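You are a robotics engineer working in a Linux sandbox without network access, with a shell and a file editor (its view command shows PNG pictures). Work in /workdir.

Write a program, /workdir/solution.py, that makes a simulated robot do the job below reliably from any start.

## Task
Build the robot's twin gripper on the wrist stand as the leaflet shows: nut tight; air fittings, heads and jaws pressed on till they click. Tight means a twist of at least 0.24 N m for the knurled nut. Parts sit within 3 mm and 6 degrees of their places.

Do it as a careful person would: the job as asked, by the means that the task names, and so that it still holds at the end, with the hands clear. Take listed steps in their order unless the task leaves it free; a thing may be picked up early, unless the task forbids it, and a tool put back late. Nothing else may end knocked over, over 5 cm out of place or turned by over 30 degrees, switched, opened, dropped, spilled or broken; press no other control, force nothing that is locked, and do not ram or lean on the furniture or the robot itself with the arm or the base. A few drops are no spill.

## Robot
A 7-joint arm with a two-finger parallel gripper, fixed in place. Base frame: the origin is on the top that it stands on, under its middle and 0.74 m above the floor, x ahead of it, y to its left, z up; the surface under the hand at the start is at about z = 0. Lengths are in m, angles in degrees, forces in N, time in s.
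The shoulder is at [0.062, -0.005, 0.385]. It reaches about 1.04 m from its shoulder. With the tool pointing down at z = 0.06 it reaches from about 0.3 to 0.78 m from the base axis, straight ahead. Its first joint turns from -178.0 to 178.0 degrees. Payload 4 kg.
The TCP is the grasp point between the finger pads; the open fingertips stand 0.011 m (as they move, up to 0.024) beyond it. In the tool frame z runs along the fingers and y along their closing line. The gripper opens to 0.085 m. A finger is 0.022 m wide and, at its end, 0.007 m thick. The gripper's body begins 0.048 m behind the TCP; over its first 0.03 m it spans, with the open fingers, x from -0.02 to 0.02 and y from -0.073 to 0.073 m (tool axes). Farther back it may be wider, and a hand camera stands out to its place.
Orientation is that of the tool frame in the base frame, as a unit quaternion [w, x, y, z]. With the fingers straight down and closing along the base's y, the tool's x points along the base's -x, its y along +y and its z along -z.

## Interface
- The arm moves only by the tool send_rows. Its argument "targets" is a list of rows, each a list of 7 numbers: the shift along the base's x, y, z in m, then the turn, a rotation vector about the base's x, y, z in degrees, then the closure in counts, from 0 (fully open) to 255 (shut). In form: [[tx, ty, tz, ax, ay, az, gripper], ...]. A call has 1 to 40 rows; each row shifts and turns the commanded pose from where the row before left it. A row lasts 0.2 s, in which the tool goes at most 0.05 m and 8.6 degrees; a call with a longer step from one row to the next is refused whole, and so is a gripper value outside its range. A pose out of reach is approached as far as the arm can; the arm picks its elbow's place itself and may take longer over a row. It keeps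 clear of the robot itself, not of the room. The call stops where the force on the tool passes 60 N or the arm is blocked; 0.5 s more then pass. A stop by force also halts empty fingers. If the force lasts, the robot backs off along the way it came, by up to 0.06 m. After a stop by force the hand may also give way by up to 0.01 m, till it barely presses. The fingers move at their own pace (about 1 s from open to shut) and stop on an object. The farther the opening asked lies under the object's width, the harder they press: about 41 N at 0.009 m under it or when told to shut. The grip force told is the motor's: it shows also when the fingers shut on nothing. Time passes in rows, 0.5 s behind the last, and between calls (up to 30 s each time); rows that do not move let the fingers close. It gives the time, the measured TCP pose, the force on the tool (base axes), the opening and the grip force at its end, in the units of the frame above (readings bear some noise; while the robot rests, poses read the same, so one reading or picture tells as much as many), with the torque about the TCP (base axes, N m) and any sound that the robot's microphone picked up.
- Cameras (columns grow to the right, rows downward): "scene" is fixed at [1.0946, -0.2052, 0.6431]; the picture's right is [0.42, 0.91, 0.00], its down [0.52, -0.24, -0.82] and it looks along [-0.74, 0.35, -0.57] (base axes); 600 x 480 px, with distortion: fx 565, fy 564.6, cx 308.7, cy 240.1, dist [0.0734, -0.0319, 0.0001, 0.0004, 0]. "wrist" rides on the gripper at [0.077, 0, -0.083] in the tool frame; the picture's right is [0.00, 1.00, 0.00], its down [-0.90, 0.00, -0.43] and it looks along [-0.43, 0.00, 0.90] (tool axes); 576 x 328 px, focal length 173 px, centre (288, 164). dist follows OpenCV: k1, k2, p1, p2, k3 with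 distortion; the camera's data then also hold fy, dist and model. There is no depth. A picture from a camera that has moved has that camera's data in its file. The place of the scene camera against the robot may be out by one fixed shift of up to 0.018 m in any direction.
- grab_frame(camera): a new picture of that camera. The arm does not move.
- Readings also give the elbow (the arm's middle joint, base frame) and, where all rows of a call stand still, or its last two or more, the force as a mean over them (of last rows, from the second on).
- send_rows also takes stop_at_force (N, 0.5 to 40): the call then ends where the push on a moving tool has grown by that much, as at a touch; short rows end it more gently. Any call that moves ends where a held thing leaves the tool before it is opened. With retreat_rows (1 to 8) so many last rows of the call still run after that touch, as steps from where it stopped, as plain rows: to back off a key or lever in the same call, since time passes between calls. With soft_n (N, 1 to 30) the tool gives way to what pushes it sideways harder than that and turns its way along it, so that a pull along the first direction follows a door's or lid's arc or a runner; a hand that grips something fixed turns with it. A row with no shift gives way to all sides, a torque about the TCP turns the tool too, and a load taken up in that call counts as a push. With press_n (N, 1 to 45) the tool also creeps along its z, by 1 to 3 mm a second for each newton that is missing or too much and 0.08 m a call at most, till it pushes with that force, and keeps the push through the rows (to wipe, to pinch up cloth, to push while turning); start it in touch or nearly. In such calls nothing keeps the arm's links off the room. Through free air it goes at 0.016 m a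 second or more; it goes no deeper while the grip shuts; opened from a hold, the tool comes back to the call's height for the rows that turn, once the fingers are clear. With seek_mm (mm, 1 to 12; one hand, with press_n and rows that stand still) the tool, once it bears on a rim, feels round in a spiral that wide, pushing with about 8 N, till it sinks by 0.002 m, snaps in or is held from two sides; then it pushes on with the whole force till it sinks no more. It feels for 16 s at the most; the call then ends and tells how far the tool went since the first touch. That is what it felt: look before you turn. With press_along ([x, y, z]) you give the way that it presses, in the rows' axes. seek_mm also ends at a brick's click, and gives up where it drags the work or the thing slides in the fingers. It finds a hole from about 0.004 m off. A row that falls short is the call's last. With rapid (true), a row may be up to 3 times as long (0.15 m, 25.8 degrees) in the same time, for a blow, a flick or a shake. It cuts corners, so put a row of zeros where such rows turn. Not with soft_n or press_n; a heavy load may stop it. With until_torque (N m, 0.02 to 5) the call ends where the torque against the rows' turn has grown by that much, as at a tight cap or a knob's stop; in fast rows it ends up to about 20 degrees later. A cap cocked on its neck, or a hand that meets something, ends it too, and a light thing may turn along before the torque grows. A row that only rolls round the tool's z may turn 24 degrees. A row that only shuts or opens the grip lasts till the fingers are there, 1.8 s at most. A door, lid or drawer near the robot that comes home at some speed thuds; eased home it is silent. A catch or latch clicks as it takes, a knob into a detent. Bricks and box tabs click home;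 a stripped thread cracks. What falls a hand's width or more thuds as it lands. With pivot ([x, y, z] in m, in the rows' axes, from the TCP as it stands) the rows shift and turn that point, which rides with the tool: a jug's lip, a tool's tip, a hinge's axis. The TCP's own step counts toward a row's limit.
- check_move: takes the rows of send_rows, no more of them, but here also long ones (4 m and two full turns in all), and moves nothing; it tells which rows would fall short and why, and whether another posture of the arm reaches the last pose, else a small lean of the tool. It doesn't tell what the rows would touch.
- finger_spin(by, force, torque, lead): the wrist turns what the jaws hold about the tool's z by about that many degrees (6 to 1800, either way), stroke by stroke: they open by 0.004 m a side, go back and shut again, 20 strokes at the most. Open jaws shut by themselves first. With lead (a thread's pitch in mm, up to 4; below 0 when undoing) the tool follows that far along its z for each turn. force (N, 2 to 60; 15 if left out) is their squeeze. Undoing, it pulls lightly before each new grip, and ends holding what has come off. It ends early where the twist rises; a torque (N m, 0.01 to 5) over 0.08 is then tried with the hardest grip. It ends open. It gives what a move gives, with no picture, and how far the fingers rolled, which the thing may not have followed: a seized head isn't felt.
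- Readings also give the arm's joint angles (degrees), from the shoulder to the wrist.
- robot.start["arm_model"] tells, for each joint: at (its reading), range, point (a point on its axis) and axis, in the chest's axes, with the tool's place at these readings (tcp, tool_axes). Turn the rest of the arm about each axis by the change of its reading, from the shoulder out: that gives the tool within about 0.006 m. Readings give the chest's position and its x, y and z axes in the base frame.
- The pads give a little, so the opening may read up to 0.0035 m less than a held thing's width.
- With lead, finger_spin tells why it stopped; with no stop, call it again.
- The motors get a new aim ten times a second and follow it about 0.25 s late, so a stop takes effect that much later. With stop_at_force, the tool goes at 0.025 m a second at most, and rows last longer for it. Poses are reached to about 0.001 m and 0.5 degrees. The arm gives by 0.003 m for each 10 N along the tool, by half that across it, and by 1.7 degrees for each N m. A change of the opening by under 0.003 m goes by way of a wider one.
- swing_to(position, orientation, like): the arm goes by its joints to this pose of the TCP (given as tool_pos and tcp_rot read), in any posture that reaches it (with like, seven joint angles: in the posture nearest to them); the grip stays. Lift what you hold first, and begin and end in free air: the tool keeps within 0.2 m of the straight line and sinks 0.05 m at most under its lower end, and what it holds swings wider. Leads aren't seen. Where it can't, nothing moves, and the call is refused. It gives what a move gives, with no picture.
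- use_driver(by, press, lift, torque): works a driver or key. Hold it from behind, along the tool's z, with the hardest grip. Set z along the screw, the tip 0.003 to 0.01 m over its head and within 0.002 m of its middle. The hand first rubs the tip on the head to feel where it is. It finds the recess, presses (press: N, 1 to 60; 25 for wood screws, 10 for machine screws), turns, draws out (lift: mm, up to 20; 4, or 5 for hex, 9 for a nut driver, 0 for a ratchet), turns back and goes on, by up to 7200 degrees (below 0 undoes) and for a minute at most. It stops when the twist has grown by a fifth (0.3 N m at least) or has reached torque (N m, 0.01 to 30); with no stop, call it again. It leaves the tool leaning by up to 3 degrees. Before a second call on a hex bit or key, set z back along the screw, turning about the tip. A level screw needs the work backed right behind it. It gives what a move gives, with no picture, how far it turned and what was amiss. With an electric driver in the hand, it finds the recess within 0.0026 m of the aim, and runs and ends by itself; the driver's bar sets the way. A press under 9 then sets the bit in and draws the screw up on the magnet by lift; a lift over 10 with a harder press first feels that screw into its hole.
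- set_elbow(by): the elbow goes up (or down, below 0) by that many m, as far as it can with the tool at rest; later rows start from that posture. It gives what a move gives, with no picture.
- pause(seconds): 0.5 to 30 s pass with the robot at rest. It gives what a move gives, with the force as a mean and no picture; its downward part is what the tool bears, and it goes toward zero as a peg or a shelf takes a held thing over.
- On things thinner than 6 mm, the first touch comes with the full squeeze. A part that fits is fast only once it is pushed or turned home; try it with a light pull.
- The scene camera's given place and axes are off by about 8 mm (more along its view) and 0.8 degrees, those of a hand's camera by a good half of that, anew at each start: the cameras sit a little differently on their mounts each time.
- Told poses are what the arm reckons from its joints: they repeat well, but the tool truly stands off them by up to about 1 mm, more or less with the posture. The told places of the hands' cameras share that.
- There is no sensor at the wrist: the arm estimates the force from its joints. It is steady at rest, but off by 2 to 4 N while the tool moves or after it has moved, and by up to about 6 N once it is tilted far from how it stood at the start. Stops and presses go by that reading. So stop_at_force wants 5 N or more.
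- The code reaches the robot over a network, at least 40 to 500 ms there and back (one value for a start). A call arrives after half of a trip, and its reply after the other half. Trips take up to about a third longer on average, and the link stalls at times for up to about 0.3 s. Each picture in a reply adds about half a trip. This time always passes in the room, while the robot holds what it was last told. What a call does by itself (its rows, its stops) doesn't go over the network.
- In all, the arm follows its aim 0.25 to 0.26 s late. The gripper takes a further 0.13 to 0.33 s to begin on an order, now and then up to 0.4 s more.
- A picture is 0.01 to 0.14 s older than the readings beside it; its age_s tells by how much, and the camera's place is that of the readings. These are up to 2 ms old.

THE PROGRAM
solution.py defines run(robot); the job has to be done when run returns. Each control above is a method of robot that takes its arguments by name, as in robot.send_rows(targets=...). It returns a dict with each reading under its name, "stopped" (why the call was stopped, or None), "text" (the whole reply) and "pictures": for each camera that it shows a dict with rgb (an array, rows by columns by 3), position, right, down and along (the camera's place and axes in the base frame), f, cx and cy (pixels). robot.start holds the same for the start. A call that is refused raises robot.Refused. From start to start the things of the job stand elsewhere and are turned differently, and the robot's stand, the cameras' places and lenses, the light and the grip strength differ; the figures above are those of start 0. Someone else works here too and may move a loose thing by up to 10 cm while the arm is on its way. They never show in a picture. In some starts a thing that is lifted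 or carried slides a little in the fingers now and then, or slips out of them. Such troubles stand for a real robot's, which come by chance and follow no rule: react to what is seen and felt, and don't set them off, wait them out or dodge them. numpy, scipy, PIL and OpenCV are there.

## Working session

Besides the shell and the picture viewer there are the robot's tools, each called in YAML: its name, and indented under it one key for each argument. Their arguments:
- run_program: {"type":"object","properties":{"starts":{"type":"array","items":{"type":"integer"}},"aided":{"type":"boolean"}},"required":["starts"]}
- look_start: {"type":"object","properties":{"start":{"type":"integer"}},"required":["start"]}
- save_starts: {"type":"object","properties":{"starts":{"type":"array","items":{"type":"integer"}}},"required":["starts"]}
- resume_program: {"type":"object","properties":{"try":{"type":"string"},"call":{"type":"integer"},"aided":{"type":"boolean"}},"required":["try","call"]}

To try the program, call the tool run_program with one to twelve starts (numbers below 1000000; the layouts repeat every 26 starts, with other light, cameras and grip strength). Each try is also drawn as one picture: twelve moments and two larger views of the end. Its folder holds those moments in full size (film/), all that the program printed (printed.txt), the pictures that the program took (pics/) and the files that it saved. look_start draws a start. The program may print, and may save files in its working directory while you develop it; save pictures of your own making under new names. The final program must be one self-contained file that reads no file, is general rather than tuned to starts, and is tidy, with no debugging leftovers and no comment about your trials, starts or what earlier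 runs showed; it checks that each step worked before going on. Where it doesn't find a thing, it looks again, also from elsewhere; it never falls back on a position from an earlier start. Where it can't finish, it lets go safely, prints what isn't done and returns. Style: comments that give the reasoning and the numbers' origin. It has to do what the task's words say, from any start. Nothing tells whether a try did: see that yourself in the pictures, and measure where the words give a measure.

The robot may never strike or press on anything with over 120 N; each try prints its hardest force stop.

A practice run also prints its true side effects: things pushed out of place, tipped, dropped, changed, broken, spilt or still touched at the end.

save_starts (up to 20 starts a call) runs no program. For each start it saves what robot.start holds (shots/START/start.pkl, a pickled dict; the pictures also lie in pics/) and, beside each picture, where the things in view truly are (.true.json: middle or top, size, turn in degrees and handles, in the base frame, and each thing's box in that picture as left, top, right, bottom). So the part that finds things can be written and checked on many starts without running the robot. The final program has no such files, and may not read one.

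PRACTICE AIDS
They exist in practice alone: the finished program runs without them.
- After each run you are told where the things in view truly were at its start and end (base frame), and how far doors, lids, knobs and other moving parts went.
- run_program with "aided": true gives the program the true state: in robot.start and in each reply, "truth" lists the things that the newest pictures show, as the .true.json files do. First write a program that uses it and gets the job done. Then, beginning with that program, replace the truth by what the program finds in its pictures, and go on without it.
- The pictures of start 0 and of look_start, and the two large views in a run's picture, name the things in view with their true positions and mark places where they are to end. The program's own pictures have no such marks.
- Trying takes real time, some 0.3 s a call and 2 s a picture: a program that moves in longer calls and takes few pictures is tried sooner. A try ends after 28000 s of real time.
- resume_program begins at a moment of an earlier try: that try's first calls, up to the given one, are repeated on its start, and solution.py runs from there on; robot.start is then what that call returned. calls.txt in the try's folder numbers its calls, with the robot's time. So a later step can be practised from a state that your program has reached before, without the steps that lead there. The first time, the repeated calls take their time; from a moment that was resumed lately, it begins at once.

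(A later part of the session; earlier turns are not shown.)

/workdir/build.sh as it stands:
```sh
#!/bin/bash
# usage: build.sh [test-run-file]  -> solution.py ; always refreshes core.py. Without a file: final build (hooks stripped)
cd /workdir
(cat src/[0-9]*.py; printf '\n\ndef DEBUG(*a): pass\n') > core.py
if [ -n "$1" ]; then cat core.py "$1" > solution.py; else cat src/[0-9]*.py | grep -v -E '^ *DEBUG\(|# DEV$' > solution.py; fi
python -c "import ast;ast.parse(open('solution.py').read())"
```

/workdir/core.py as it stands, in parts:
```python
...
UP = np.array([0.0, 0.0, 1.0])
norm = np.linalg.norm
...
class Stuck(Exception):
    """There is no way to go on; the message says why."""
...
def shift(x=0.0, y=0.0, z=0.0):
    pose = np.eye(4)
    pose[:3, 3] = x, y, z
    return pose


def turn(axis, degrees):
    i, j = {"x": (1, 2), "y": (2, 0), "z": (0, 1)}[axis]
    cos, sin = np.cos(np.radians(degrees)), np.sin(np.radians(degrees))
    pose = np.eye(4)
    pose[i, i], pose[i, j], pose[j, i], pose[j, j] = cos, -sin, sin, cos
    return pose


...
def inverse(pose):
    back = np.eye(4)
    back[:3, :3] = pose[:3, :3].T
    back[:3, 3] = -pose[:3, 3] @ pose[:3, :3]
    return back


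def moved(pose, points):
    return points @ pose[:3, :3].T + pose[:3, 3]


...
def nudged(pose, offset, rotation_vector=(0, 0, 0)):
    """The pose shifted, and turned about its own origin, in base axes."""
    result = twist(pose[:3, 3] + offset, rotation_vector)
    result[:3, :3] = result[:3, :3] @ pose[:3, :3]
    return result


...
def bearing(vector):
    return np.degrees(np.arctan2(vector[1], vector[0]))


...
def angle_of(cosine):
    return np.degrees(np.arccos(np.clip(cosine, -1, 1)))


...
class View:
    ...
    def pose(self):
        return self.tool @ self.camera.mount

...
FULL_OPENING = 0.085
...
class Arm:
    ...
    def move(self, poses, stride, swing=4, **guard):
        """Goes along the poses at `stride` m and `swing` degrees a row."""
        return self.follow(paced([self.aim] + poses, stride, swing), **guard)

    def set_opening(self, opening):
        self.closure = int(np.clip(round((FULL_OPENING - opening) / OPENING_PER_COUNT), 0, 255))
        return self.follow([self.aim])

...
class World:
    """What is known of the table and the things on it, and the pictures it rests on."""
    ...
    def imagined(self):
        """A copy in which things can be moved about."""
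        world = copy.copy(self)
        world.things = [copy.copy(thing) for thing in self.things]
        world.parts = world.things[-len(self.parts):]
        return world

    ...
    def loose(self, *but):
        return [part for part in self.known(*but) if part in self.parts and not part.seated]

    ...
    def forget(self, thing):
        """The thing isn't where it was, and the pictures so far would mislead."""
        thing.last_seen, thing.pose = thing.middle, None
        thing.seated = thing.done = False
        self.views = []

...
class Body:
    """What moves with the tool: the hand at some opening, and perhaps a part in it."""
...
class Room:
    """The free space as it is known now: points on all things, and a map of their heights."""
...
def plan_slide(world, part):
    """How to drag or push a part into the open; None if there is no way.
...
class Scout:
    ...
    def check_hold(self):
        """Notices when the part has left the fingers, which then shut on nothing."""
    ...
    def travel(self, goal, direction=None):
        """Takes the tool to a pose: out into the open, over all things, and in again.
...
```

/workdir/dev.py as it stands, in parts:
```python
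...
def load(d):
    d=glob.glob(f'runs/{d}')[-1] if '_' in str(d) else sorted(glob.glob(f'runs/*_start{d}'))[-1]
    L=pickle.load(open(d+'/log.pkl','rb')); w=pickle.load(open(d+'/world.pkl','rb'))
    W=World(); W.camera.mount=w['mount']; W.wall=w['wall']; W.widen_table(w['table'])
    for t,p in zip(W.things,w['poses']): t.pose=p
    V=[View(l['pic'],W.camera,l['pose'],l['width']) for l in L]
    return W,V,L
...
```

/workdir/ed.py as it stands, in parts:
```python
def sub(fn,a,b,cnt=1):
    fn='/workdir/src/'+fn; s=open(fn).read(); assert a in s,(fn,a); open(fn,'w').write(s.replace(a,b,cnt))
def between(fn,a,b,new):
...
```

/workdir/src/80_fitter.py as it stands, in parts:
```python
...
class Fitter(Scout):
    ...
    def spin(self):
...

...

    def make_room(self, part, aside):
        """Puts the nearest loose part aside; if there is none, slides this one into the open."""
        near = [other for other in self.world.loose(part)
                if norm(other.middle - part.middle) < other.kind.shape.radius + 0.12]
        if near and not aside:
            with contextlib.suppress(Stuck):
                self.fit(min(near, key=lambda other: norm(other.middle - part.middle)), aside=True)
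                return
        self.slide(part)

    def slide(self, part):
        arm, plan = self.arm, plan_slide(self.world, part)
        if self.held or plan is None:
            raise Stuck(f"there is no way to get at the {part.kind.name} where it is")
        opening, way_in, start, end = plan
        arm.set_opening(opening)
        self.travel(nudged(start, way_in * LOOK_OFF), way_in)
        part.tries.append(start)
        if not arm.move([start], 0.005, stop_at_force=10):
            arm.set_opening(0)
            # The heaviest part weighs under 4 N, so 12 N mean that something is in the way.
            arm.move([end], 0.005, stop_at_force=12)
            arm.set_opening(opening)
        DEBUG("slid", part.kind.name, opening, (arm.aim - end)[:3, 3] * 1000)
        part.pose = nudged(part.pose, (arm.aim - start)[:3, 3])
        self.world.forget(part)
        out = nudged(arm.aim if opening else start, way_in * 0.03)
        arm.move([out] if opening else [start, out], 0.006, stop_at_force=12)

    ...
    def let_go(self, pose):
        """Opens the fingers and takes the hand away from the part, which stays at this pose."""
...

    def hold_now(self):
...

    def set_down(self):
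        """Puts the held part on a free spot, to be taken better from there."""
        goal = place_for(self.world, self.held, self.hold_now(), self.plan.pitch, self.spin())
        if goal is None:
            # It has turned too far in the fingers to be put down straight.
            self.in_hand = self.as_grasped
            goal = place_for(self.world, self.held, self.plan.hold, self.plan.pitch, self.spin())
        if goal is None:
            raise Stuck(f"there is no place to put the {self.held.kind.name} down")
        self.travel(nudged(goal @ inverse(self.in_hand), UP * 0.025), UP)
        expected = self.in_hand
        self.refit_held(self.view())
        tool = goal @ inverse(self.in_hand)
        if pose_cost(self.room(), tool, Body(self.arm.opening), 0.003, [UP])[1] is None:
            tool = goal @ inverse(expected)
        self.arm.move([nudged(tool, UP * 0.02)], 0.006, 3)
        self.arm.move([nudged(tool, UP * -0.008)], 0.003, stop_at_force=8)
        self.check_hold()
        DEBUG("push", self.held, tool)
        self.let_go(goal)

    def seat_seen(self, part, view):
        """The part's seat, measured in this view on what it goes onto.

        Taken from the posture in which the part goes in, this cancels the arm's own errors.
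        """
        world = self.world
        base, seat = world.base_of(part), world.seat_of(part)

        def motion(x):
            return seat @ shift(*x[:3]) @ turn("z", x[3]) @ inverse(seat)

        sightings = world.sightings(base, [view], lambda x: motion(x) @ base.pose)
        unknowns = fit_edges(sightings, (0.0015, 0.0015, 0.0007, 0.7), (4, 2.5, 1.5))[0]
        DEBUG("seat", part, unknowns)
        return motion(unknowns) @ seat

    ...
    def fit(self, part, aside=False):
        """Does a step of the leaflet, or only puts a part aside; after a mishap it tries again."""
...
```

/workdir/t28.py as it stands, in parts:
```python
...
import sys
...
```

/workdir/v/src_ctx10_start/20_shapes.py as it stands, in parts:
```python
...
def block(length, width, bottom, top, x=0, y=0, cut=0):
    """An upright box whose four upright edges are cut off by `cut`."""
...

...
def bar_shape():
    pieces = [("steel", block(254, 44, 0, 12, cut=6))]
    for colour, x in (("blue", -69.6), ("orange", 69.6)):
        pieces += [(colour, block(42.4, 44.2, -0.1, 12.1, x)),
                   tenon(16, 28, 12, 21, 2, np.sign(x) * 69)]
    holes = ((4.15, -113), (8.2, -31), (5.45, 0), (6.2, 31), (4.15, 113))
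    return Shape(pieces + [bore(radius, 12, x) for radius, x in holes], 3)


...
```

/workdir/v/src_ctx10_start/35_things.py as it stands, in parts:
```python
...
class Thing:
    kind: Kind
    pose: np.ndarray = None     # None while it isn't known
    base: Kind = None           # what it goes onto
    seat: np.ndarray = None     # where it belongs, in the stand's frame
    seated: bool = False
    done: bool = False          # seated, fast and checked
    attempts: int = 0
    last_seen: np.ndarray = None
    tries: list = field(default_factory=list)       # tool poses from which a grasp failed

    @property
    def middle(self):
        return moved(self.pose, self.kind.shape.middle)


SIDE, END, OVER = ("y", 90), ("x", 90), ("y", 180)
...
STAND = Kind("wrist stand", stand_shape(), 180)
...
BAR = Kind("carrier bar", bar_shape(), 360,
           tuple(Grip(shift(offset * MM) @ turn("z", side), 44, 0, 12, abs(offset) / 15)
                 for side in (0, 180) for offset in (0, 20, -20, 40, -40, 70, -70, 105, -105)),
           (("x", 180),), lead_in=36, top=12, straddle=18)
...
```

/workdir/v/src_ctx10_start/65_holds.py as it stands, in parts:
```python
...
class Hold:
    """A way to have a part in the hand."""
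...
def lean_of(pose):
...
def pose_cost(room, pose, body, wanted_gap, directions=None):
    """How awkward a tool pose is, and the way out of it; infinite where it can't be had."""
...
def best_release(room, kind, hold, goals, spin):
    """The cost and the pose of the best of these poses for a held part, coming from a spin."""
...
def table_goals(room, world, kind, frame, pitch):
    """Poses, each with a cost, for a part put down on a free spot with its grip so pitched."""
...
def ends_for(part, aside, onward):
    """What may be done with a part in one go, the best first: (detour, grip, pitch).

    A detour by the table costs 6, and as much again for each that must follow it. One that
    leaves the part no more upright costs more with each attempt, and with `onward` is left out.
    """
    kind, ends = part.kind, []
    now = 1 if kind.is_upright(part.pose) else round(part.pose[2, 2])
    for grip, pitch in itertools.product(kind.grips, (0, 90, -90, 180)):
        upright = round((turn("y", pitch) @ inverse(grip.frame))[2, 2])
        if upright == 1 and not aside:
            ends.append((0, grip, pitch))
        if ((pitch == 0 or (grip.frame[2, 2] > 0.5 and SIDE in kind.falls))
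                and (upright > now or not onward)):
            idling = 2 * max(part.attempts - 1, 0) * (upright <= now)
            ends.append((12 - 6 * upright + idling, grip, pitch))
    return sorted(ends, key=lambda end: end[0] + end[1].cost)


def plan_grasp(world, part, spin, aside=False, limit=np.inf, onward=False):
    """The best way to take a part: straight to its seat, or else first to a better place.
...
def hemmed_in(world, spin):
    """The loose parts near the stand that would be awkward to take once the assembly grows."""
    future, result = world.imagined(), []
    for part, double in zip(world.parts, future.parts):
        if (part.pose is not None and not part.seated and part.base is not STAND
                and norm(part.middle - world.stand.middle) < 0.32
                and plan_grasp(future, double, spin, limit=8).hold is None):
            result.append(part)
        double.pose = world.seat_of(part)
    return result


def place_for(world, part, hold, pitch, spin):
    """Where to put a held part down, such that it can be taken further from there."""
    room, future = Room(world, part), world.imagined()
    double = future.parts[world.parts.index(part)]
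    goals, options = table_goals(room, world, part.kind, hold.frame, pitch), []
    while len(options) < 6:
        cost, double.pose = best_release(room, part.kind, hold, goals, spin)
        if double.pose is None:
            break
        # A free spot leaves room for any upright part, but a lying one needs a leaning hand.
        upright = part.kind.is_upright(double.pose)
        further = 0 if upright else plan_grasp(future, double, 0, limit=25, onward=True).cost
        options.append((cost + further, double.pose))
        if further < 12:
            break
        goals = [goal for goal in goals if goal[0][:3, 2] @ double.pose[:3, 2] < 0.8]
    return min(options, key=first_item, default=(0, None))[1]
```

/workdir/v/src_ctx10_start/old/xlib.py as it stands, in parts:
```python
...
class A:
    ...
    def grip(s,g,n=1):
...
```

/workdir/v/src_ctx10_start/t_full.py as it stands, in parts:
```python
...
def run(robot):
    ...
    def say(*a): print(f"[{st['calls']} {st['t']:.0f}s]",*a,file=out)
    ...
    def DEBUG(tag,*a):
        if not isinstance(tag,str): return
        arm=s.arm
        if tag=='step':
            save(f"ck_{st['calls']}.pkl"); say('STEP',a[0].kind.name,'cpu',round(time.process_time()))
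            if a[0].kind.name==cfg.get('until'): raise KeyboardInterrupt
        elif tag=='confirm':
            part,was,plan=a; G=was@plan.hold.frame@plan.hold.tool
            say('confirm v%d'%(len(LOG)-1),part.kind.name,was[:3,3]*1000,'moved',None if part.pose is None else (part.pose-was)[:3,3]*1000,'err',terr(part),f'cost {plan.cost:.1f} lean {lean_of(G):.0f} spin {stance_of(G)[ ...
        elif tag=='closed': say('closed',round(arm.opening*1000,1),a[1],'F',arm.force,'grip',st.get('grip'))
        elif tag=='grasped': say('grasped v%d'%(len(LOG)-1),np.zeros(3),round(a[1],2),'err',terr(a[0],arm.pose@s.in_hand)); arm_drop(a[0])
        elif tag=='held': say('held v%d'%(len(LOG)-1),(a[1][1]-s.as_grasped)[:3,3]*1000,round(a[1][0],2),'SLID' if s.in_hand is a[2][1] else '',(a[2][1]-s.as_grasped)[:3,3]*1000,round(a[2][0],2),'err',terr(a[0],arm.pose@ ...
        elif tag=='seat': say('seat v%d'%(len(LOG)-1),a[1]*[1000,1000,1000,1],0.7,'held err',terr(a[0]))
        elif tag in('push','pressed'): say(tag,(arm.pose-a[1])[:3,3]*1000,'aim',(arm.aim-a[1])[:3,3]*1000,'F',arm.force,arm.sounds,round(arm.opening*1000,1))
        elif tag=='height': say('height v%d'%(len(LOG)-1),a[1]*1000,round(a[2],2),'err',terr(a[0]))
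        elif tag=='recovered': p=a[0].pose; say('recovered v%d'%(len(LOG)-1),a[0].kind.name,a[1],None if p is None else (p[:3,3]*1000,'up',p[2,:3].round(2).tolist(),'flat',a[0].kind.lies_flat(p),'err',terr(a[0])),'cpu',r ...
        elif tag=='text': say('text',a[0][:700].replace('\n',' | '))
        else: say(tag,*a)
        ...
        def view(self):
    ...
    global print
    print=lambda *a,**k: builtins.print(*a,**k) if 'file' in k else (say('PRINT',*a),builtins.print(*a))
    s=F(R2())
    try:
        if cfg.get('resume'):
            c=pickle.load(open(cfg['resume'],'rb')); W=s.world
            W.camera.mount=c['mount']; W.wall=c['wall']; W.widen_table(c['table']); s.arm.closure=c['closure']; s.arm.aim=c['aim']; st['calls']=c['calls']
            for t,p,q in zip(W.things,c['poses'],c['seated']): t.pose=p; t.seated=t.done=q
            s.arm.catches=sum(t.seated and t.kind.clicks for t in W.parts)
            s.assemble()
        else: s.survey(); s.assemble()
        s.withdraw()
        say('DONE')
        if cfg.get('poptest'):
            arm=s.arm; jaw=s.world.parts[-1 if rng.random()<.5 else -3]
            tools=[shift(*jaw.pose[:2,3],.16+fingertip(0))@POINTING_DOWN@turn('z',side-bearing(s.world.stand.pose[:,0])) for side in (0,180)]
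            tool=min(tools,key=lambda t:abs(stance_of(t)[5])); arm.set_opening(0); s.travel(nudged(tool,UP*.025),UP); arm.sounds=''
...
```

```bash
cd /workdir && cat > e1.py <<'EOF'
from ed import *
sub('20_shapes.py','''        pieces += [(colour, block(42.4, 44.2, -0.1, 12.1, x)),
''','''        # The paint covers the top and the sides, but not the underside.
        pieces += [(colour, block(42.4, 44.2, 0.3, 12.1, x)),
''')
sub('65_holds.py','''        upright = round((turn("y", pitch) @ inverse(grip.frame))[2, 2])
        if upright == 1 and not aside:
            ends.append((0, grip, pitch))
        if ((pitch == 0 or (grip.frame[2, 2] > 0.5 and SIDE in kind.falls))
                and (upright > now or not onward)):
''','''        _, _, upright, height = (turn("y", pitch) @ inverse(grip.frame))[2].round(2)
        if upright == 1 and not aside:
            ends.append((0, grip, pitch))
        if kind is BAR:
            # If it is on its back it can be put down so, or be hung by an end to be turned over.
            possible = now < 1 and (pitch == 180 or height < -0.09)
        else:
            possible = grip.frame[2, 2] > 0.5 and SIDE in kind.falls
        if (pitch == 0 or possible) and (upright > now or not onward):
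''')
sub('65_holds.py','''    return min(options, key=first_item, default=(0, None))[1]
''','''    return min(options, key=first_item, default=(0, None))[1]


def plan_turn_over(world, hold, pitch, spin):
    """Tool poses that stand the hanging bar on its far end and lay it down face up; or None.

    The hand can't turn that far, so the table's push swivels the bar between the pads.
    """
    def about(point, degrees):
        return shift(*point) @ turn("y", degrees) @ shift(*np.negative(point))

    bar, side = next(part for part in world.parts if part.kind is BAR), np.sign(pitch)
    room, far_end = Room(world, bar), (side * (0.127 + abs(hold.frame[0, 3])), 0, 0)
    # It goes from 75 degrees of slope to 4, where the fingertips are about to meet the table.
    # The hand ends leaning outward by 30 degrees.
    swivel = -30 * side - bearing(-hold.tool[[2, 0], 2])
    tools = [about(far_end, 71 * side * (1 - share)) @ about((0, 0, 0.006), swivel * share)
             @ hold.tool for share in np.linspace(0, 1, 15)]
    goals = [(goal, cost) for goal, cost in table_goals(room, world, BAR, hold.frame, 4 * side)
             if all(pose_cost(room, goal @ hold.frame @ tool, Body(FULL_OPENING), 0.03, [UP])[0] < 3
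                    for tool in tools[:10:3])]
    goal = best_release(room, BAR, Hold(hold.grip, hold.frame, tools[-1], 0), goals, spin)[1]
    return None if goal is None else [goal @ hold.frame @ tool for tool in tools]
''')
sub('80_fitter.py','''        """Puts the held part on a free spot, to be taken better from there."""
''','''        """Puts the held part on a free spot, to be taken better from there."""
        if self.held.kind is BAR and abs(self.plan.pitch) == 90:
            return self.turn_over()
''')
sub('80_fitter.py','''    def seat_seen(self''','''    def turn_over(self):
        """Lays the bar down on its other face. Where it ends is not sure, so it is sought anew."""
        arm, bar = self.arm, self.held
        path = plan_turn_over(self.world, self.hold_now(), self.plan.pitch, self.spin())
        if path is None:
            raise Stuck("there is no room to turn the bar over")
        self.travel(nudged(path[0], UP * 0.02), UP)
        DEBUG("hung", bar, path)
        arm.move(path[:1], 0.004, stop_at_force=8)
        DEBUG("push", bar, path[0])
        arm.move(path[1:], 0.005, stop_at_force=25)
        DEBUG("push", bar, path[-1])
        self.check_hold()
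        self.let_go(path[-1] @ inverse(self.in_hand))
        self.world.forget(bar)

    def seat_seen(self''')
between('80_fitter.py','    def make_room(self','    def slide(self','''    def make_room(self, part, aside):
        """Puts a loose part aside that may be in the way, or else slides this one into the open."""
        world, cleared = self.world, self.world.imagined()
        near = [other for other in world.loose(part) if other not in part.cleared and not aside
                and norm(other.middle - part.middle) < other.kind.shape.radius + 0.12]
        for other in near:
            cleared.parts[world.parts.index(other)].pose = None
        blamed = near and plan_grasp(cleared, cleared.parts[world.parts.index(part)], 0).hold
        if not blamed and (plan := plan_slide(world, part)):
            self.slide(part, *plan)
        elif near:
            part.cleared.append(min(near, key=lambda other: norm(other.middle - part.middle)))
            self.put_aside(part.cleared[-1])
        else:
            raise Stuck(f"there is no way to get at the {part.kind.name} where it is")

    def put_aside(self, part):
        with contextlib.suppress(Stuck):
            self.fit(part, aside=True)

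''')
between('80_fitter.py','    def slide(self','        arm.set_opening(opening)','''    def slide(self, part, opening, way_in, start, end):
        arm = self.arm
''')
sub('80_fitter.py','''                with contextlib.suppress(Stuck):
                    self.fit(other, aside=True)
''','''                self.put_aside(other)
''')
sub('35_things.py','''# tool poses from which a grasp failed
''','''# tool poses from which a grasp failed
    cleared: list = field(default_factory=list)     # the parts put aside to get at it
''')
sub('65_holds.py','''        if (part.pose is not None and not part.seated and part.base is not STAND
''','''        if (part in world.loose() and part.base is not STAND
''')
sub('t_full.py','''            s.arm.catches=sum(''','''            if cfg.get('lost'):
                p=next(p for p in W.parts if p.kind.name==cfg['lost'][0] and not p.done); p.pose=None; p.last_seen=np.array(cfg['lost'][1:]); s.arm.aim=s.arm.pose; s.arm.closure=0
            for k,v in cfg.get('moved',{}).items(): W.parts[int(k)].pose=shift(*v[:2])@turn('z',v[2])
            s.arm.catches=sum(''')
sub('t_full.py','''        elif tag=='closed':''','''        elif tag=='hung':
            s.view(); say('hung v%d'%(len(LOG)-1),'lean',lean_of(arm.pose),'believed',moved(arm.pose@s.in_hand,BAR.shape.middle)*1000,'tilt',angle_of((arm.pose@s.in_hand)[2,2]),[t for t in st['truth'] if 'bar' in t['name']])
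        elif tag=='closed':''')
EOF
python e1.py; ls runs/031_start206/ck*; sed -n 18,38p runs/031_start206/log.txt | cut -c1-160; sed -n 103,107p runs/031_start206/calls.txt | cut -c1-100
```

```text
runs/031_start206/ck_238.pkl
runs/031_start206/ck_254.pkl
runs/031_start206/ck_270.pkl
runs/031_start206/ck_32.pkl
runs/031_start206/ck_48.pkl
runs/031_start206/ck_64.pkl
[60 126s] push [-0.3  0.3 17. ] aim [ 0.  0. 17.] F [ 0.  -0.5  0.5]  11.5
[61 129s] push [ 0.4 -0.1  0.2] aim [ 0.  0. -4.] F [-2.5 -1.6  8.4]  11.5
[64 132s] height v15 [0.7 0.2 2.7] 0.72 err (array([0.3, 0.2, 0. ]), 0)
[64 132s] STEP carrier bar cpu 36
[69 150s] confirm v16 thick washer [581.5 203.4   0.1] moved [ 0.3 -0.   0. ] err (array([0.8, 0.4, 0.1]), 0) cost 7.2 lean 0 spin -8 seat False w30 off0 pitch 
[72 156s] closed 30.0 None F [-0.6 -2.2 -0.2] grip 32.9
[73 156s] grasped v17 [0. 0. 0.] 0.74 err (array([0.8, 0.2, 0.1]), 0)
[76 161s] held v18 [-0.1  0.   0.1] 0.75  [-0.5  0.   0.4] 0.75 err (array([ 1. ,  0.2, -0.3]), 0)
[78 165s]   * send_rows {'stop_at_force': 8} stopped in row 11: the force on the tool changed by as much as was asked; the commanded pose now lies on the row's 
[78 165s] push [ 0.6 -0.1 -0.2] aim [ 0.   0.  -0.2] F [-0.2  0.1  1.1]  30.0
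[83 173s] confirm v19 black vee jaw [289.3 170.2   0.1] moved [-0.2 -0.1  0. ] err (array([0. , 0.2, 0. ]), -0.3) cost 6.4 lean 5 spin -2 seat False w28 off0 pi
[86 179s] closed 28.1 None F [-1.  -0.2 -0.1] grip 32.7
[87 179s] grasped v20 [0. 0. 0.] 0.67 err (array([ 0.2, -0.4, -0.3]), -0.5)
[90 184s] held v21 [-0.2  0.   0. ] 0.83  [-0.2  0.  -0. ] 0.82 err (array([ 0.2, -0.5, -0. ]), -0.2)
[91 185s] FORCED DROP black vee jaw [180.3 399.9  20.3]
[92 188s] push [ 0.5  0.1 -8.6] aim [ 0.  0. -8.] F [0.7 0.  0.5]  40.3
[99 197s] confirm v22 carrier bar [166.9 266.5   0.1] moved [-0.6  0.   0. ] err (array([ 0.3, -0.5, -0.4]), -0.3) cost 1.3 lean 0 spin -71 seat True w44 off0 p
[102 204s] closed 43.9 None F [ 1.9  0.9 -0.1] grip 32.7
[103 204s] grasped v23 [0. 0. 0.] 0.8 err (array([ 0.3, -0.3, -0.6]), -0.2)
[104 208s] FORCED DROP carrier bar [445.2 199.7 118.2]
[105 210s] PRINT Trying again: the carrier bar slipped out of the fingers.
103 204.0 s grab_frame
104 208.3 s send_rows
105 209.5 s send_rows
106 211.1 s send_rows
107 212.3 s send_rows
```

```bash
cd /workdir && cat > mkck.py <<'EOF'
# mkck.py run view call out : checkpoint with the world as at that view
import pickle,sys,numpy as np
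d='runs/'+sys.argv[1]; L=pickle.load(open(d+'/log.pkl','rb')); w=pickle.load(open(d+'/world.pkl','rb')); l=L[int(sys.argv[2])]
import core
W=core.World(); w['poses']=l['poses']; st=l['poses'][2]
w['seated']=[t.seat is not None and p is not None and np.linalg.norm((p-st@t.seat)[:3,3])<.012 for t,p in zip(W.things,l['poses'])]
w['calls']=int(sys.argv[3]); w['aim']=l['pose']; w['closure']=0
pickle.dump(w,open(sys.argv[4],'wb')); print(w['seated'],[p is None for p in w['poses']])
EOF
./build.sh src/t_full.py; python mkck.py 031_start206 24 105 v/ck206.pkl; echo '{"cap":1200,"drop":0,"notight":1,"resume":"/workdir/v/ck206.pkl","lost":["carrier bar",0.445,0.2,0.12],"until":"thick washer"}' > cfg.json
```

```text
[False, False, False, False, np.True_, np.True_, False, np.False_, np.False_, np.False_, np.False_, np.False_, np.False_, np.False_, np.False_, np.False_, np.False_] [False, False, False, False, False, False, True, False, False, False, False, False, False, False, False, False, False]
```

resume_program:
  try: "031_start206"
  call: 105
  aided: true

```text
start 206: the program ran to its end; ended at 427 s after 92 calls; force stops 0; side effects: none; picture: runs/032_start206/film.png
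truly, at the start (base frame, m): thick dowel middle [0.653, 0.12, 0.016], turned 1.0 degrees; thin dowel middle [0.736, 0.243, 0.016], turned -168.0 degrees; carrier bar middle [0.166, 0.267, 0.011], turned -2.0 degrees; thick washer middle [0.581, 0.203, 0.005], turned 0.0 degrees; knurled nut middle [0.373, 0.286, 0.011], turned -176.0 degrees; air fitting middle [0.879, 0.24, 0.019], turned -69.0 degrees; air fitting middle [0.625, 0.033, 0.019], turned 132.0 degrees; blue gripper head middle [0.396, 0.013, 0.028], turned -92.0 degrees; black vee jaw middle [0.17, 0.088, 0.022], turned 43.0 degrees; black vee jaw middle [0.289, 0.17, 0.022], turned 125.0 degrees; orange gripper head middle [0.505, 0.054, 0.028], turned 78.0 degrees; white vee jaw middle [0.568, 0.121, 0.022], turned 54.0 degrees; white vee jaw middle [0.514, 0.301, 0.022], turned 132.0 degrees
truly, at the end (base frame, m): thick dowel middle [0.419, 0.195, 0.063], turned 23.0 degrees; thin dowel middle [0.481, 0.195, 0.063], turned -155.0 degrees; carrier bar middle [0.45, 0.196, 0.071], turned 0.0 degrees; thick washer middle [0.579, -0.079, 0.005], turned -32.0 degrees; knurled nut middle [0.374, 0.288, 0.011], turned -176.0 degrees; air fitting middle [0.879, 0.24, 0.019], turned -69.0 degrees; air fitting middle [0.625, 0.033, 0.019], turned 132.0 degrees; blue gripper head middle [0.396, 0.013, 0.028], turned -92.0 degrees; black vee jaw middle [0.17, 0.088, 0.022], turned 43.0 degrees; black vee jaw middle [0.18, 0.4, 0.022], turned 170.0 degrees; orange gripper head middle [0.505, 0.054, 0.028], turned 78.0 degrees; white vee jaw middle [0.568, 0.121, 0.022], turned 54.0 degrees; white vee jaw middle [0.511, 0.392, 0.022], turned 178.0 degrees; leaflet middle [0.507, 0.498, 0.133], turned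 -2.0 degrees; dowel holder middle [0.72, 0.3, 0.008], turned 0.0 degrees
Trying again: the carrier bar isn't where it was seen.
Trying again: the carrier bar isn't where it was seen.
calls 197 t 427 cpu 100 seated 3 catches 0 unheard 0
```

```bash
cd /workdir && cut -c1-420 $(ls -d runs/*_start206 | tail -1)/log.txt | head -70
```

```text
[105 0s] STEP carrier bar cpu 1
[118 234s] recovered v3 carrier bar 0 (array([387.8, 251.3,  28.1]), 'up', [-0.03, 0.21, -0.98], 'flat', np.False_, 'err', (array([-14.6,  -5.6,  -0.1]), 179.3)) cpu 56
[123 271s] confirm v4 carrier bar [387.8 251.3  28.1] moved [ 4.6  1.2 -0.5] err (array([-10.5,  -3.6,  -0.4]), 179.6) cost 21.7 lean 12 spin -13 seat False w44 off40 pitch 180
[123 271s] PRINT Trying again: the carrier bar isn't where it was seen.
[128 279s] confirm v5 carrier bar [392.4 252.5  27.6] moved [10.4  3.3 -0.1] err (array([-0.2, -0.3, -0.5]), 179.6) cost 23.9 lean 18 spin -6 seat False w44 off40 pitch 180
[128 279s] PRINT Trying again: the carrier bar isn't where it was seen.
[132 286s] confirm v6 carrier bar [402.7 255.7  27.5] moved [ 0.1 -0.  -0.1] err (array([-0.1, -0.3, -0.6]), 179.5) cost 24.5 lean 34 spin -0 seat False w44 off-105 pitch 90
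[135 293s] closed 43.9 None F [-0.8 -1.3  0.7] grip 32.3
[136 293s] grasped v7 [0. 0. 0.] 0.92 err (array([-0.1, -0.2, -0.7]), -179.5)
[152 321s] hung v8 lean 75.33776577045458 believed [-37.2 375.2 144.7] tilt 74.95004495079269 [{'name': 'carrier bar', 'centre': [-0.048, 0.379, 0.149], 'size': [0.254, 0.044, 0.021], 'yaw': -20.0, 'tilt': 68, 'foot_top_z': [0.027, 0.271]}]
[153 323s] push [ 0.1 -0.3 -0.2] aim [0. 0. 0.] F [-1.2 -0.1 -4.2]  43.9
[155 336s] push [-0.   0.2  0.1] aim [0. 0. 0.] F [-0.1 -0.1 -1. ]  43.9
[178 368s] recovered v12 carrier bar 0 (array([ 65.9, 338. ,   0. ]), 'up', [0.0, 0.0, 1.0], 'flat', np.True_, 'err', (array([ 0.9, -0. , -0.5]), 0.1)) cpu 99
[184 402s] confirm v13 carrier bar [ 65.9 338.    0. ] moved [-0.2 -0.   0. ] err (array([ 0.6, -0.1, -0.5]), 0.3) cost 1.6 lean 0 spin -109 seat True w44 off0 pitch 0
[187 409s] closed 43.9 None F [ 1.3  0.7 -0.1] grip 33.0
[188 409s] grasped v14 [0. 0. 0.] 0.81 err (array([ 0.7,  0.2, -0.5]), 0.4)
[192 417s] held v15 [0.  0.  0.1] 0.77  [-0.6  0.   1.1] 0.74 err (array([0.5, 0.4, 0.1]), 0.5)
[192 417s] seat v15 [ 0.1  0.2 -0.3 -0.2] 0.7 held err (array([0.5, 0.4, 0.1]), 0.5)
[193 419s] push [ 0.  -0.3 40.1] aim [ 0.  0. 40.] F [ 0.4 -0.2 -4.8]  43.9
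[194 424s]   * send_rows {'stop_at_force': 10} stopped in row 25: the force on the tool changed by as much as was asked; the commanded pose now lies on the row's line, as far along as the tool got None
[194 424s] push [-0.2 -0.   0.7] aim [0.  0.  0.6] F [ 0.6  0.4 -2.5]  43.9
[197 427s] height v16 [-0.6  0.3 -0.7] 0.87 err (array([ 0.3, -0.9, -0.5]), 0.1)
[197 427s] STEP thick washer cpu 100
[197 427s] UNTIL
```

View /workdir/runs/032_start206/film.png

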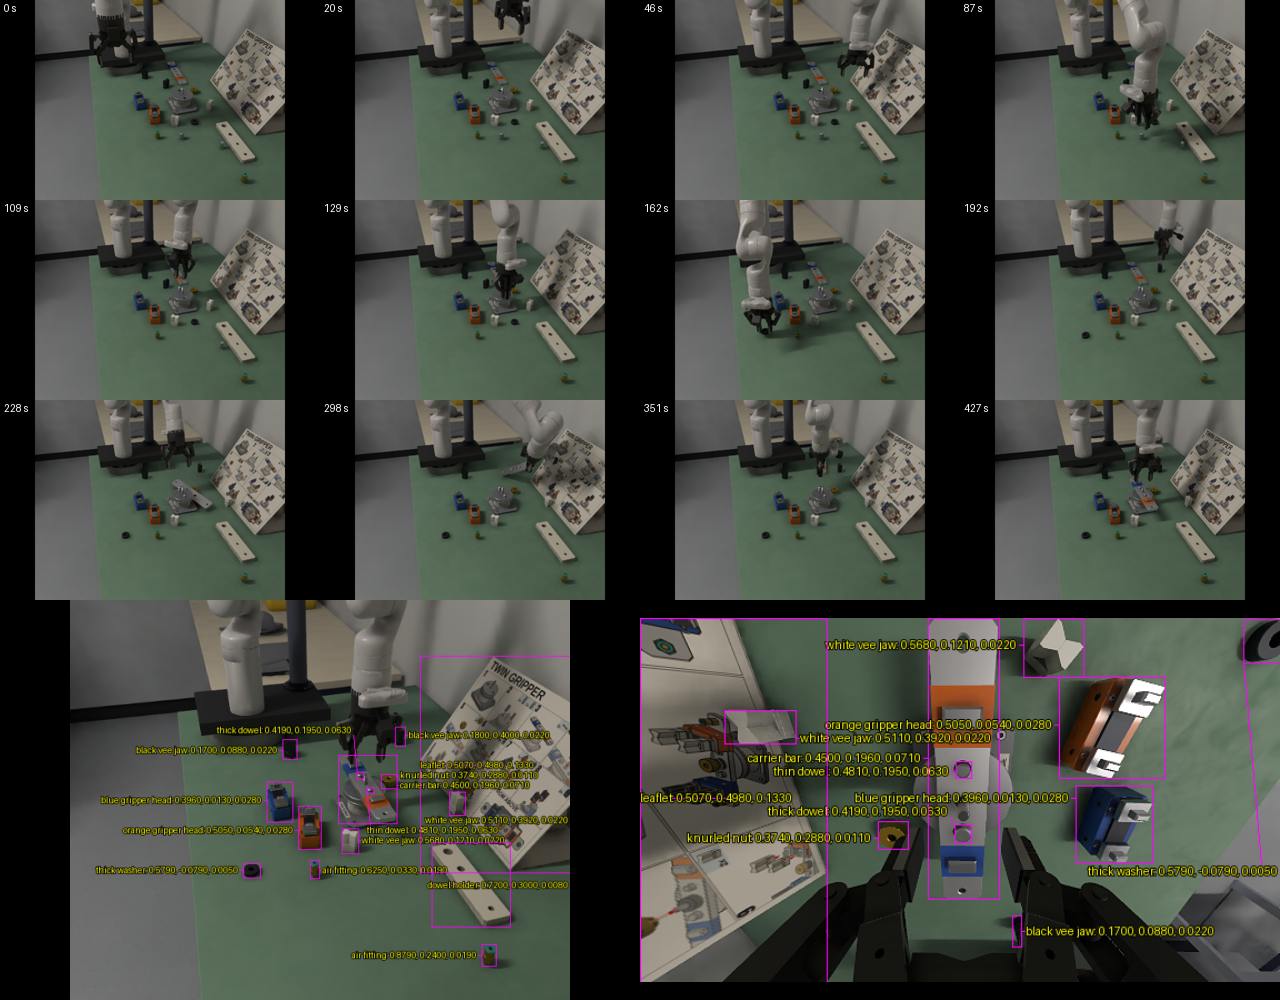

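```bash
cd /workdir && grep -A22 "FORCED DROP black" runs/031_start205/log.txt | cut -c1-200 | head -24; grep -B1 -A1 "isn't where" runs/031_start204/log.txt runs/031_start207/log.txt -h | cut -c1-200 | grep -v PRINT; python mkck.py 031_start198 77 350 v/ck198.pkl; echo '{"cap":1800,"drop":0,"notight":1,"resume":"/workdir/v/ck198.pkl","lost":["air fitting",0.432,0.175,0.11],"until":"blue gripper head"}' > cfg.json
```

```text
[375 716s] FORCED DROP black vee jaw [408.3 180.1 182.9]
[376 717s] PRINT Trying again: the black vee jaw slipped out of the fingers.
[391 743s] recovered v84 black vee jaw 0 (array([240.6,  92.4,  14. ]), 'up', [-1.0, 0.0, 0.0], 'flat', np.True_, 'err', (array([-1.8,  2.5,  0. ]), -0.5)) cpu 127
[397 763s] confirm v85 black vee jaw [240.6  92.4  14. ] moved [-42.5   8.6   0. ] err (array([-1.4,  1.6,  0. ]), 1.6) cost 17.5 lean 25 spin 26 seat False w44 off0 pitch 0
[397 763s] PRINT Trying again: the black vee jaw isn't where it was seen.
[402 772s] confirm v86 black vee jaw [198.1 101.   14. ] moved [42.1 -8.3 -0. ] err (array([-2.1,  2.8,  0. ]), -0.5) cost 10.4 lean 40 spin -20 seat False w18 off0 pitch 0
[402 772s] PRINT Trying again: the black vee jaw isn't where it was seen.
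[407 780s] confirm v87 black vee jaw [240.2  92.7  14. ] moved [-42.3   9.    0. ] err (array([-1.5,  2.2,  0. ]), 1.2) cost 21.4 lean 25 spin 26 seat False w44 off0 pitch 0
[407 780s] PRINT Trying again: the black vee jaw isn't where it was seen.
[412 788s] confirm v88 black vee jaw [198.  101.7  14. ] moved [42.1 -8.9 -0. ] err (array([-2.2,  2.9,  0. ]), -0.5) cost 10.4 lean 40 spin -21 seat False w18 off0 pitch 0
[412 788s] PRINT Trying again: the black vee jaw isn't where it was seen.
[417 796s] confirm v89 black vee jaw [240.1  92.8  14. ] moved [-42.    8.7   0. ] err (array([-1.4,  1.9, -0. ]), 1.0) cost 25.4 lean 25 spin 26 seat False w44 off0 pitch 0
[417 796s] PRINT Trying again: the black vee jaw isn't where it was seen.
[422 804s] confirm v90 black vee jaw [198.1 101.5  14. ] moved [42.6 -9.  -0. ] err (array([-1.7,  2.6,  0. ]), -0.4) cost 10.4 lean 40 spin -21 seat False w18 off0 pitch 0
[422 804s] PRINT Trying again: the black vee jaw isn't where it was seen.
[427 812s] confirm v91 black vee jaw [240.7  92.5  14. ] moved [0.2 0.5 0. ] err (array([-1.6,  2.2,  0. ]), 1.8) cost 29.4 lean 25 spin 27 seat False w44 off0 pitch 0
[430 819s] closed 44.0 None F [ 0.9 -1.7  1.8] grip 33.5
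[431 819s] grasped v92 [0. 0. 0.] 0.52 err (array([-0.4,  2.3,  0. ]), -81.2)
[435 833s] held v93 [-0.  0.  0.] 0.41  [-0.   0.  -0.1] 0.42 err (array([ 1.1,  0.6, -0.1]), 56.7)
[437 837s]   * send_rows {'stop_at_force': 8} stopped in row 11: the force on the tool changed by as much as was asked; the commanded pose now lies on the row's line, as far along as the tool got None
[437 837s] push [ 0.2 -0.5  0.3] aim [0.  0.  0.2] F [ 1.5 -0.6 -0.2] snapthud 44.0
[448 854s] confirm v94 black vee jaw [580.   98.1  14. ] moved [-1.8  0.1  0. ] err (array([-0.2,  1.1,  0. ]), 71.2) cost 11.3 lean 45 spin -123 seat False w18 off0 pitch 0
[451 861s] closed 18.1 None F [-1.2 -1.4  2.4] grip 33.6
[83 202s] confirm v19 carrier bar [224.9 -91.8   0.1] moved [-9. 61.  0.] err (array([ 0.9, -3.8, -0.4]), -0.6) cost 3.7 lean 20 spin -34 seat True w44 off0 pitch 0
[87 207s] confirm v20 carrier bar [215.9 -30.8   0.1] moved [-4.9 31.7  0. ] err (array([ 0.1, -1.1, -0.4]), -0.4) cost 5.6 lean 30 spin -35 seat True w44 off0 pitch 0
[91 212s] confirm v21 carrier bar [211.1   0.9   0.1] moved [0.  0.3 0. ] err (array([ 0.1, -0.7, -0.4]), -0.5) cost 7.0 lean 35 spin -36 seat True w44 off0 pitch 0
--
[343 695s] confirm v72 white vee jaw [ 143.2 -464.5  143.2] moved [  0.5   0.4 -44.3] err (array([-0.4, -0.1, -0.1]), -0.9) cost 16.1 lean 44 spin -50 seat False w18 off0 pitch -90
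[355 724s] confirm v73 white vee jaw [ 143.6 -464.1   98.9] moved [-0.5  0.   0.1] err (array([-0.8, -0.1, -0.1]), -0.2) cost 1.3 lean 5 spin 65 seat True w28 off0 pitch 0
--
[102 224s] confirm v25 thin dowel [504.3 350.4   5.2] moved None err None cost 14.9 lean 4 spin 61 seat False w12 off0 pitch 90
[128 280s] recovered v32 thin dowel 0 None cpu 84
--
[216 481s] confirm v53 thick washer [511.6 321.2   0.1] moved [ 1.4 -5.2  0. ] err (array([0. , 0.9, 0.1]), 0) cost 1.8 lean 0 spin -34 seat True w30 off0 pitch 0
[220 486s] confirm v54 thick washer [513.  315.9   0.1] moved [-0.3 -0.3  0. ] err (array([-0.2,  0.6,  0.1]), 0) cost 1.8 lean 0 spin -35 seat True w30 off0 pitch 0
[False, False, False, False, np.True_, np.True_, np.True_, np.True_, np.True_, False, np.False_, np.False_, np.False_, np.False_, np.False_, np.False_, np.False_] [False, False, False, False, False, False, False, False, False, True, False, False, False, False, False, False, False]
```

resume_program:
  try: "031_start198"
  call: 350
  aided: true

```text
start 198: the program ran to its end; ended at 1159 s after 139 calls; force stops 0; side effects: none; picture: runs/033_start198/film.png
truly, at the start (base frame, m): thick dowel middle [0.503, 0.339, 0.016], turned -23.0 degrees; thin dowel middle [0.339, -0.139, 0.016], turned -132.0 degrees; carrier bar middle [0.759, 0.504, 0.011], turned -111.0 degrees; thick washer middle [0.545, 0.069, 0.005], turned -168.0 degrees; knurled nut middle [0.644, 0.349, 0.011], turned -97.0 degrees; air fitting middle [0.435, -0.072, 0.019], turned -128.0 degrees; air fitting middle [0.356, 0.124, 0.019], turned 40.0 degrees; blue gripper head middle [0.597, 0.398, 0.028], turned 129.0 degrees; black vee jaw middle [0.571, 0.321, 0.022], turned -26.0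 degrees; black vee jaw middle [0.567, 0.511, 0.022], turned 66.0 degrees; orange gripper head middle [0.378, 0.295, 0.028], turned 70.0 degrees; white vee jaw middle [0.367, 0.189, 0.022], turned 145.0 degrees; white vee jaw middle [0.526, -0.032, 0.022], turned 36.0 degrees; leaflet middle [0.789, 0.091, 0.133], turned -132.0 degrees; dowel holder middle [0.41, -0.014, 0.008], turned -135.0 degrees
truly, at the end (base frame, m): thick dowel middle [0.549, 0.274, 0.063], turned -135.0 degrees; thin dowel middle [0.505, 0.229, 0.063], turned 164.0 degrees; carrier bar middle [0.527, 0.252, 0.071], turned -134.0 degrees; thick washer middle [0.527, 0.251, 0.077], turned -153.0 degrees; knurled nut middle [0.527, 0.251, 0.102], turned -118.0 degrees; air fitting middle [0.448, 0.17, 0.081], turned 152.0 degrees; air fitting middle [0.605, 0.333, 0.081], turned 166.0 degrees; blue gripper head middle [0.597, 0.399, 0.028], turned 130.0 degrees; black vee jaw middle [0.32, 0.442, 0.022], turned 10.0 degrees; black vee jaw middle [0.567, 0.511, 0.022], turned 66.0 degrees; orange gripper head middle [0.378, 0.295, 0.028], turned 70.0 degrees; white vee jaw middle [0.367, 0.189, 0.022], turned 145.0 degrees; white vee jaw middle [0.526, -0.032, 0.022], turned 36.0 degrees; dowel holder middle [0.41, -0.014, 0.008], turned -135.0 degrees; leaflet middle [0.789, 0.091, 0.133], turned -132.0 degrees
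Trying again: the air fitting was hemmed in.
calls 489 t 1158 cpu 40 seated 7 catches 2 unheard 0
```

```bash
cd /workdir && grep -v "push\|held\|closed\|grasped\|stopped" $(ls -d runs/*_start198 | tail -1)/log.txt | cut -c1-220 | head -50
```

```text
[350 0s] STEP air fitting cpu 2
[365 878s] recovered v3 air fitting 0 (array([481. , 198.8,   8.2]), 'up', [-1.0, 0.0, 0.0], 'flat', np.True_, 'err', (array([-0.2, -2.3,  0.2]), 0)) cpu 12
[380 942s] slid air fitting 0.03147676097284865 [0. 0. 0.]
[381 945s] PRINT Trying again: the air fitting was hemmed in.
[403 996s] recovered v7 air fitting 0 (array([429.2, 127.4,   8.2]), 'up', [-1.0, 0.0, 0.0], 'flat', np.True_, 'err', (array([-0.2, -0.2,  0.2]), 0)) cpu 37
[419 1026s] confirm v8 air fitting [429.2 127.4   8.2] moved [-1.5 -0.9  0. ] err (array([-1.5, -1.3,  0.2]), 0) cost 10.1 lean 60 spin 85 seat True w16.5 off0 pitch 0
[436 1063s]   * send_rows {} None snap
[440 1069s] height v11 [-0.1 -0.3  0.8] 0.68 err (array([-1. , -1.3, -0.5]), 0)
[440 1069s] STEP air fitting cpu 39
[445 1077s] confirm v12 air fitting [436.8 401.7   8.2] moved [-0.4  1.7  0. ] err (array([0. , 0.7, 0.2]), 0) cost 11.3 lean 30 spin 25 seat False w16.5 off0 pitch 0
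[475 1132s] confirm v15 air fitting [440. 420.   0.] moved [-0.6  0.9  0. ] err (array([-0.6, -2.1, -0.4]), 0) cost 0.6 lean 0 spin -43 seat True w16.5 off0 pitch 0
[485 1153s]   * send_rows {} None snap
[489 1158s] height v18 [ 0.1 -0.9 -1.7] 0.84 err (array([-1.5,  0.7, -0.5]), 0)
[489 1158s] STEP blue gripper head cpu 40
[489 1158s] UNTIL
```

```bash
cd /workdir && cat t23.py | head -40; python t28.py 031_start205 'black vee jaw' 82,83,84,85,86,87,88,91 35 '(0.22,0.095)'
```

```text
from dev import *
import re,sys
np.set_printoptions(precision=2,suppress=True,linewidth=200)
rows=[]
for d in sorted(glob.glob('runs/02[3-7]_start*')):
    name=d.split('/')[1]
    try: log=open(d+'/log.txt').read()
    except: continue
    hits=re.findall(r'confirm v(\d+) (black vee jaw|white vee jaw|knurled nut|air fitting|\w+ gripper head) \[([^\]]*)\]',log)
    L=None
    for i,kn,p in hits:
        if 'jaw' not in kn and len(sys.argv)<2: continue
        i=int(i); p=np.array(p.split(),float)/1000
        if L is None:
            try: W,L=state(name,i)
            except Exception: break
        for t,q in zip(W.things,L[i]['poses']): t.pose=q
        part=min((t for t in W.parts if t.kind.name==kn and t.pose is not None),key=lambda t:norm(t.pose[:3,3]-p))
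        ts=[t for t in L[i]['truth'] or [] if t['name']==kn]
        if not ts: continue
        t=min(ts,key=lambda t:norm(t['centre']-part.middle))
        if norm(t['centre']-part.middle)>.004: continue
        ev=[W.evidence(vw(W,L[i]),part)]; out=[]
        def D(*a):
            if not isinstance(a[0],str): out.append(a[2:5])
        core.DEBUG=D
        free=not part.kind.lies_flat(part.pose)
        a=W.judge(part,part.pose,ev,free,.4)[0]; b=W.judge(part,part.pose@part.kind.end_for_end,ev,free,.4)[0]
        rows.append((b/max(a,1),name,i,kn,t['tilt'],round(part.pose[2,2],1),round(a),round(b),np.array(out).tolist() and np.array(out).round(2).tolist()))
rows.sort(key=lambda r:-r[0])
print(len(rows))
for r in rows[:32]: print(round(r[0],2),*r[1:])
print(np.percentile([r[0] for r in rows],[10,50,75,90]))
82 ([0.221, 0.095, 0.014], [0.028, 0.018, 0.044], 167.0, 90)
83 ([0.221, 0.095, 0.014], [0.028, 0.018, 0.044], 167.0, 90)
84 ([0.221, 0.095, 0.014], [0.028, 0.018, 0.044], 167.0, 90)
85 ([0.221, 0.095, 0.014], [0.028, 0.018, 0.044], 167.0, 90)
86 ([0.221, 0.095, 0.014], [0.028, 0.018, 0.044], 167.0, 90)
87 ([0.221, 0.095, 0.014], [0.028, 0.018, 0.044], 167.0, 90)
88 ([0.221, 0.095, 0.014], [0.028, 0.018, 0.044], 167.0, 90)
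91 ([0.221, 0.095, 0.014], [0.028, 0.018, 0.044], 167.0, 90)
```

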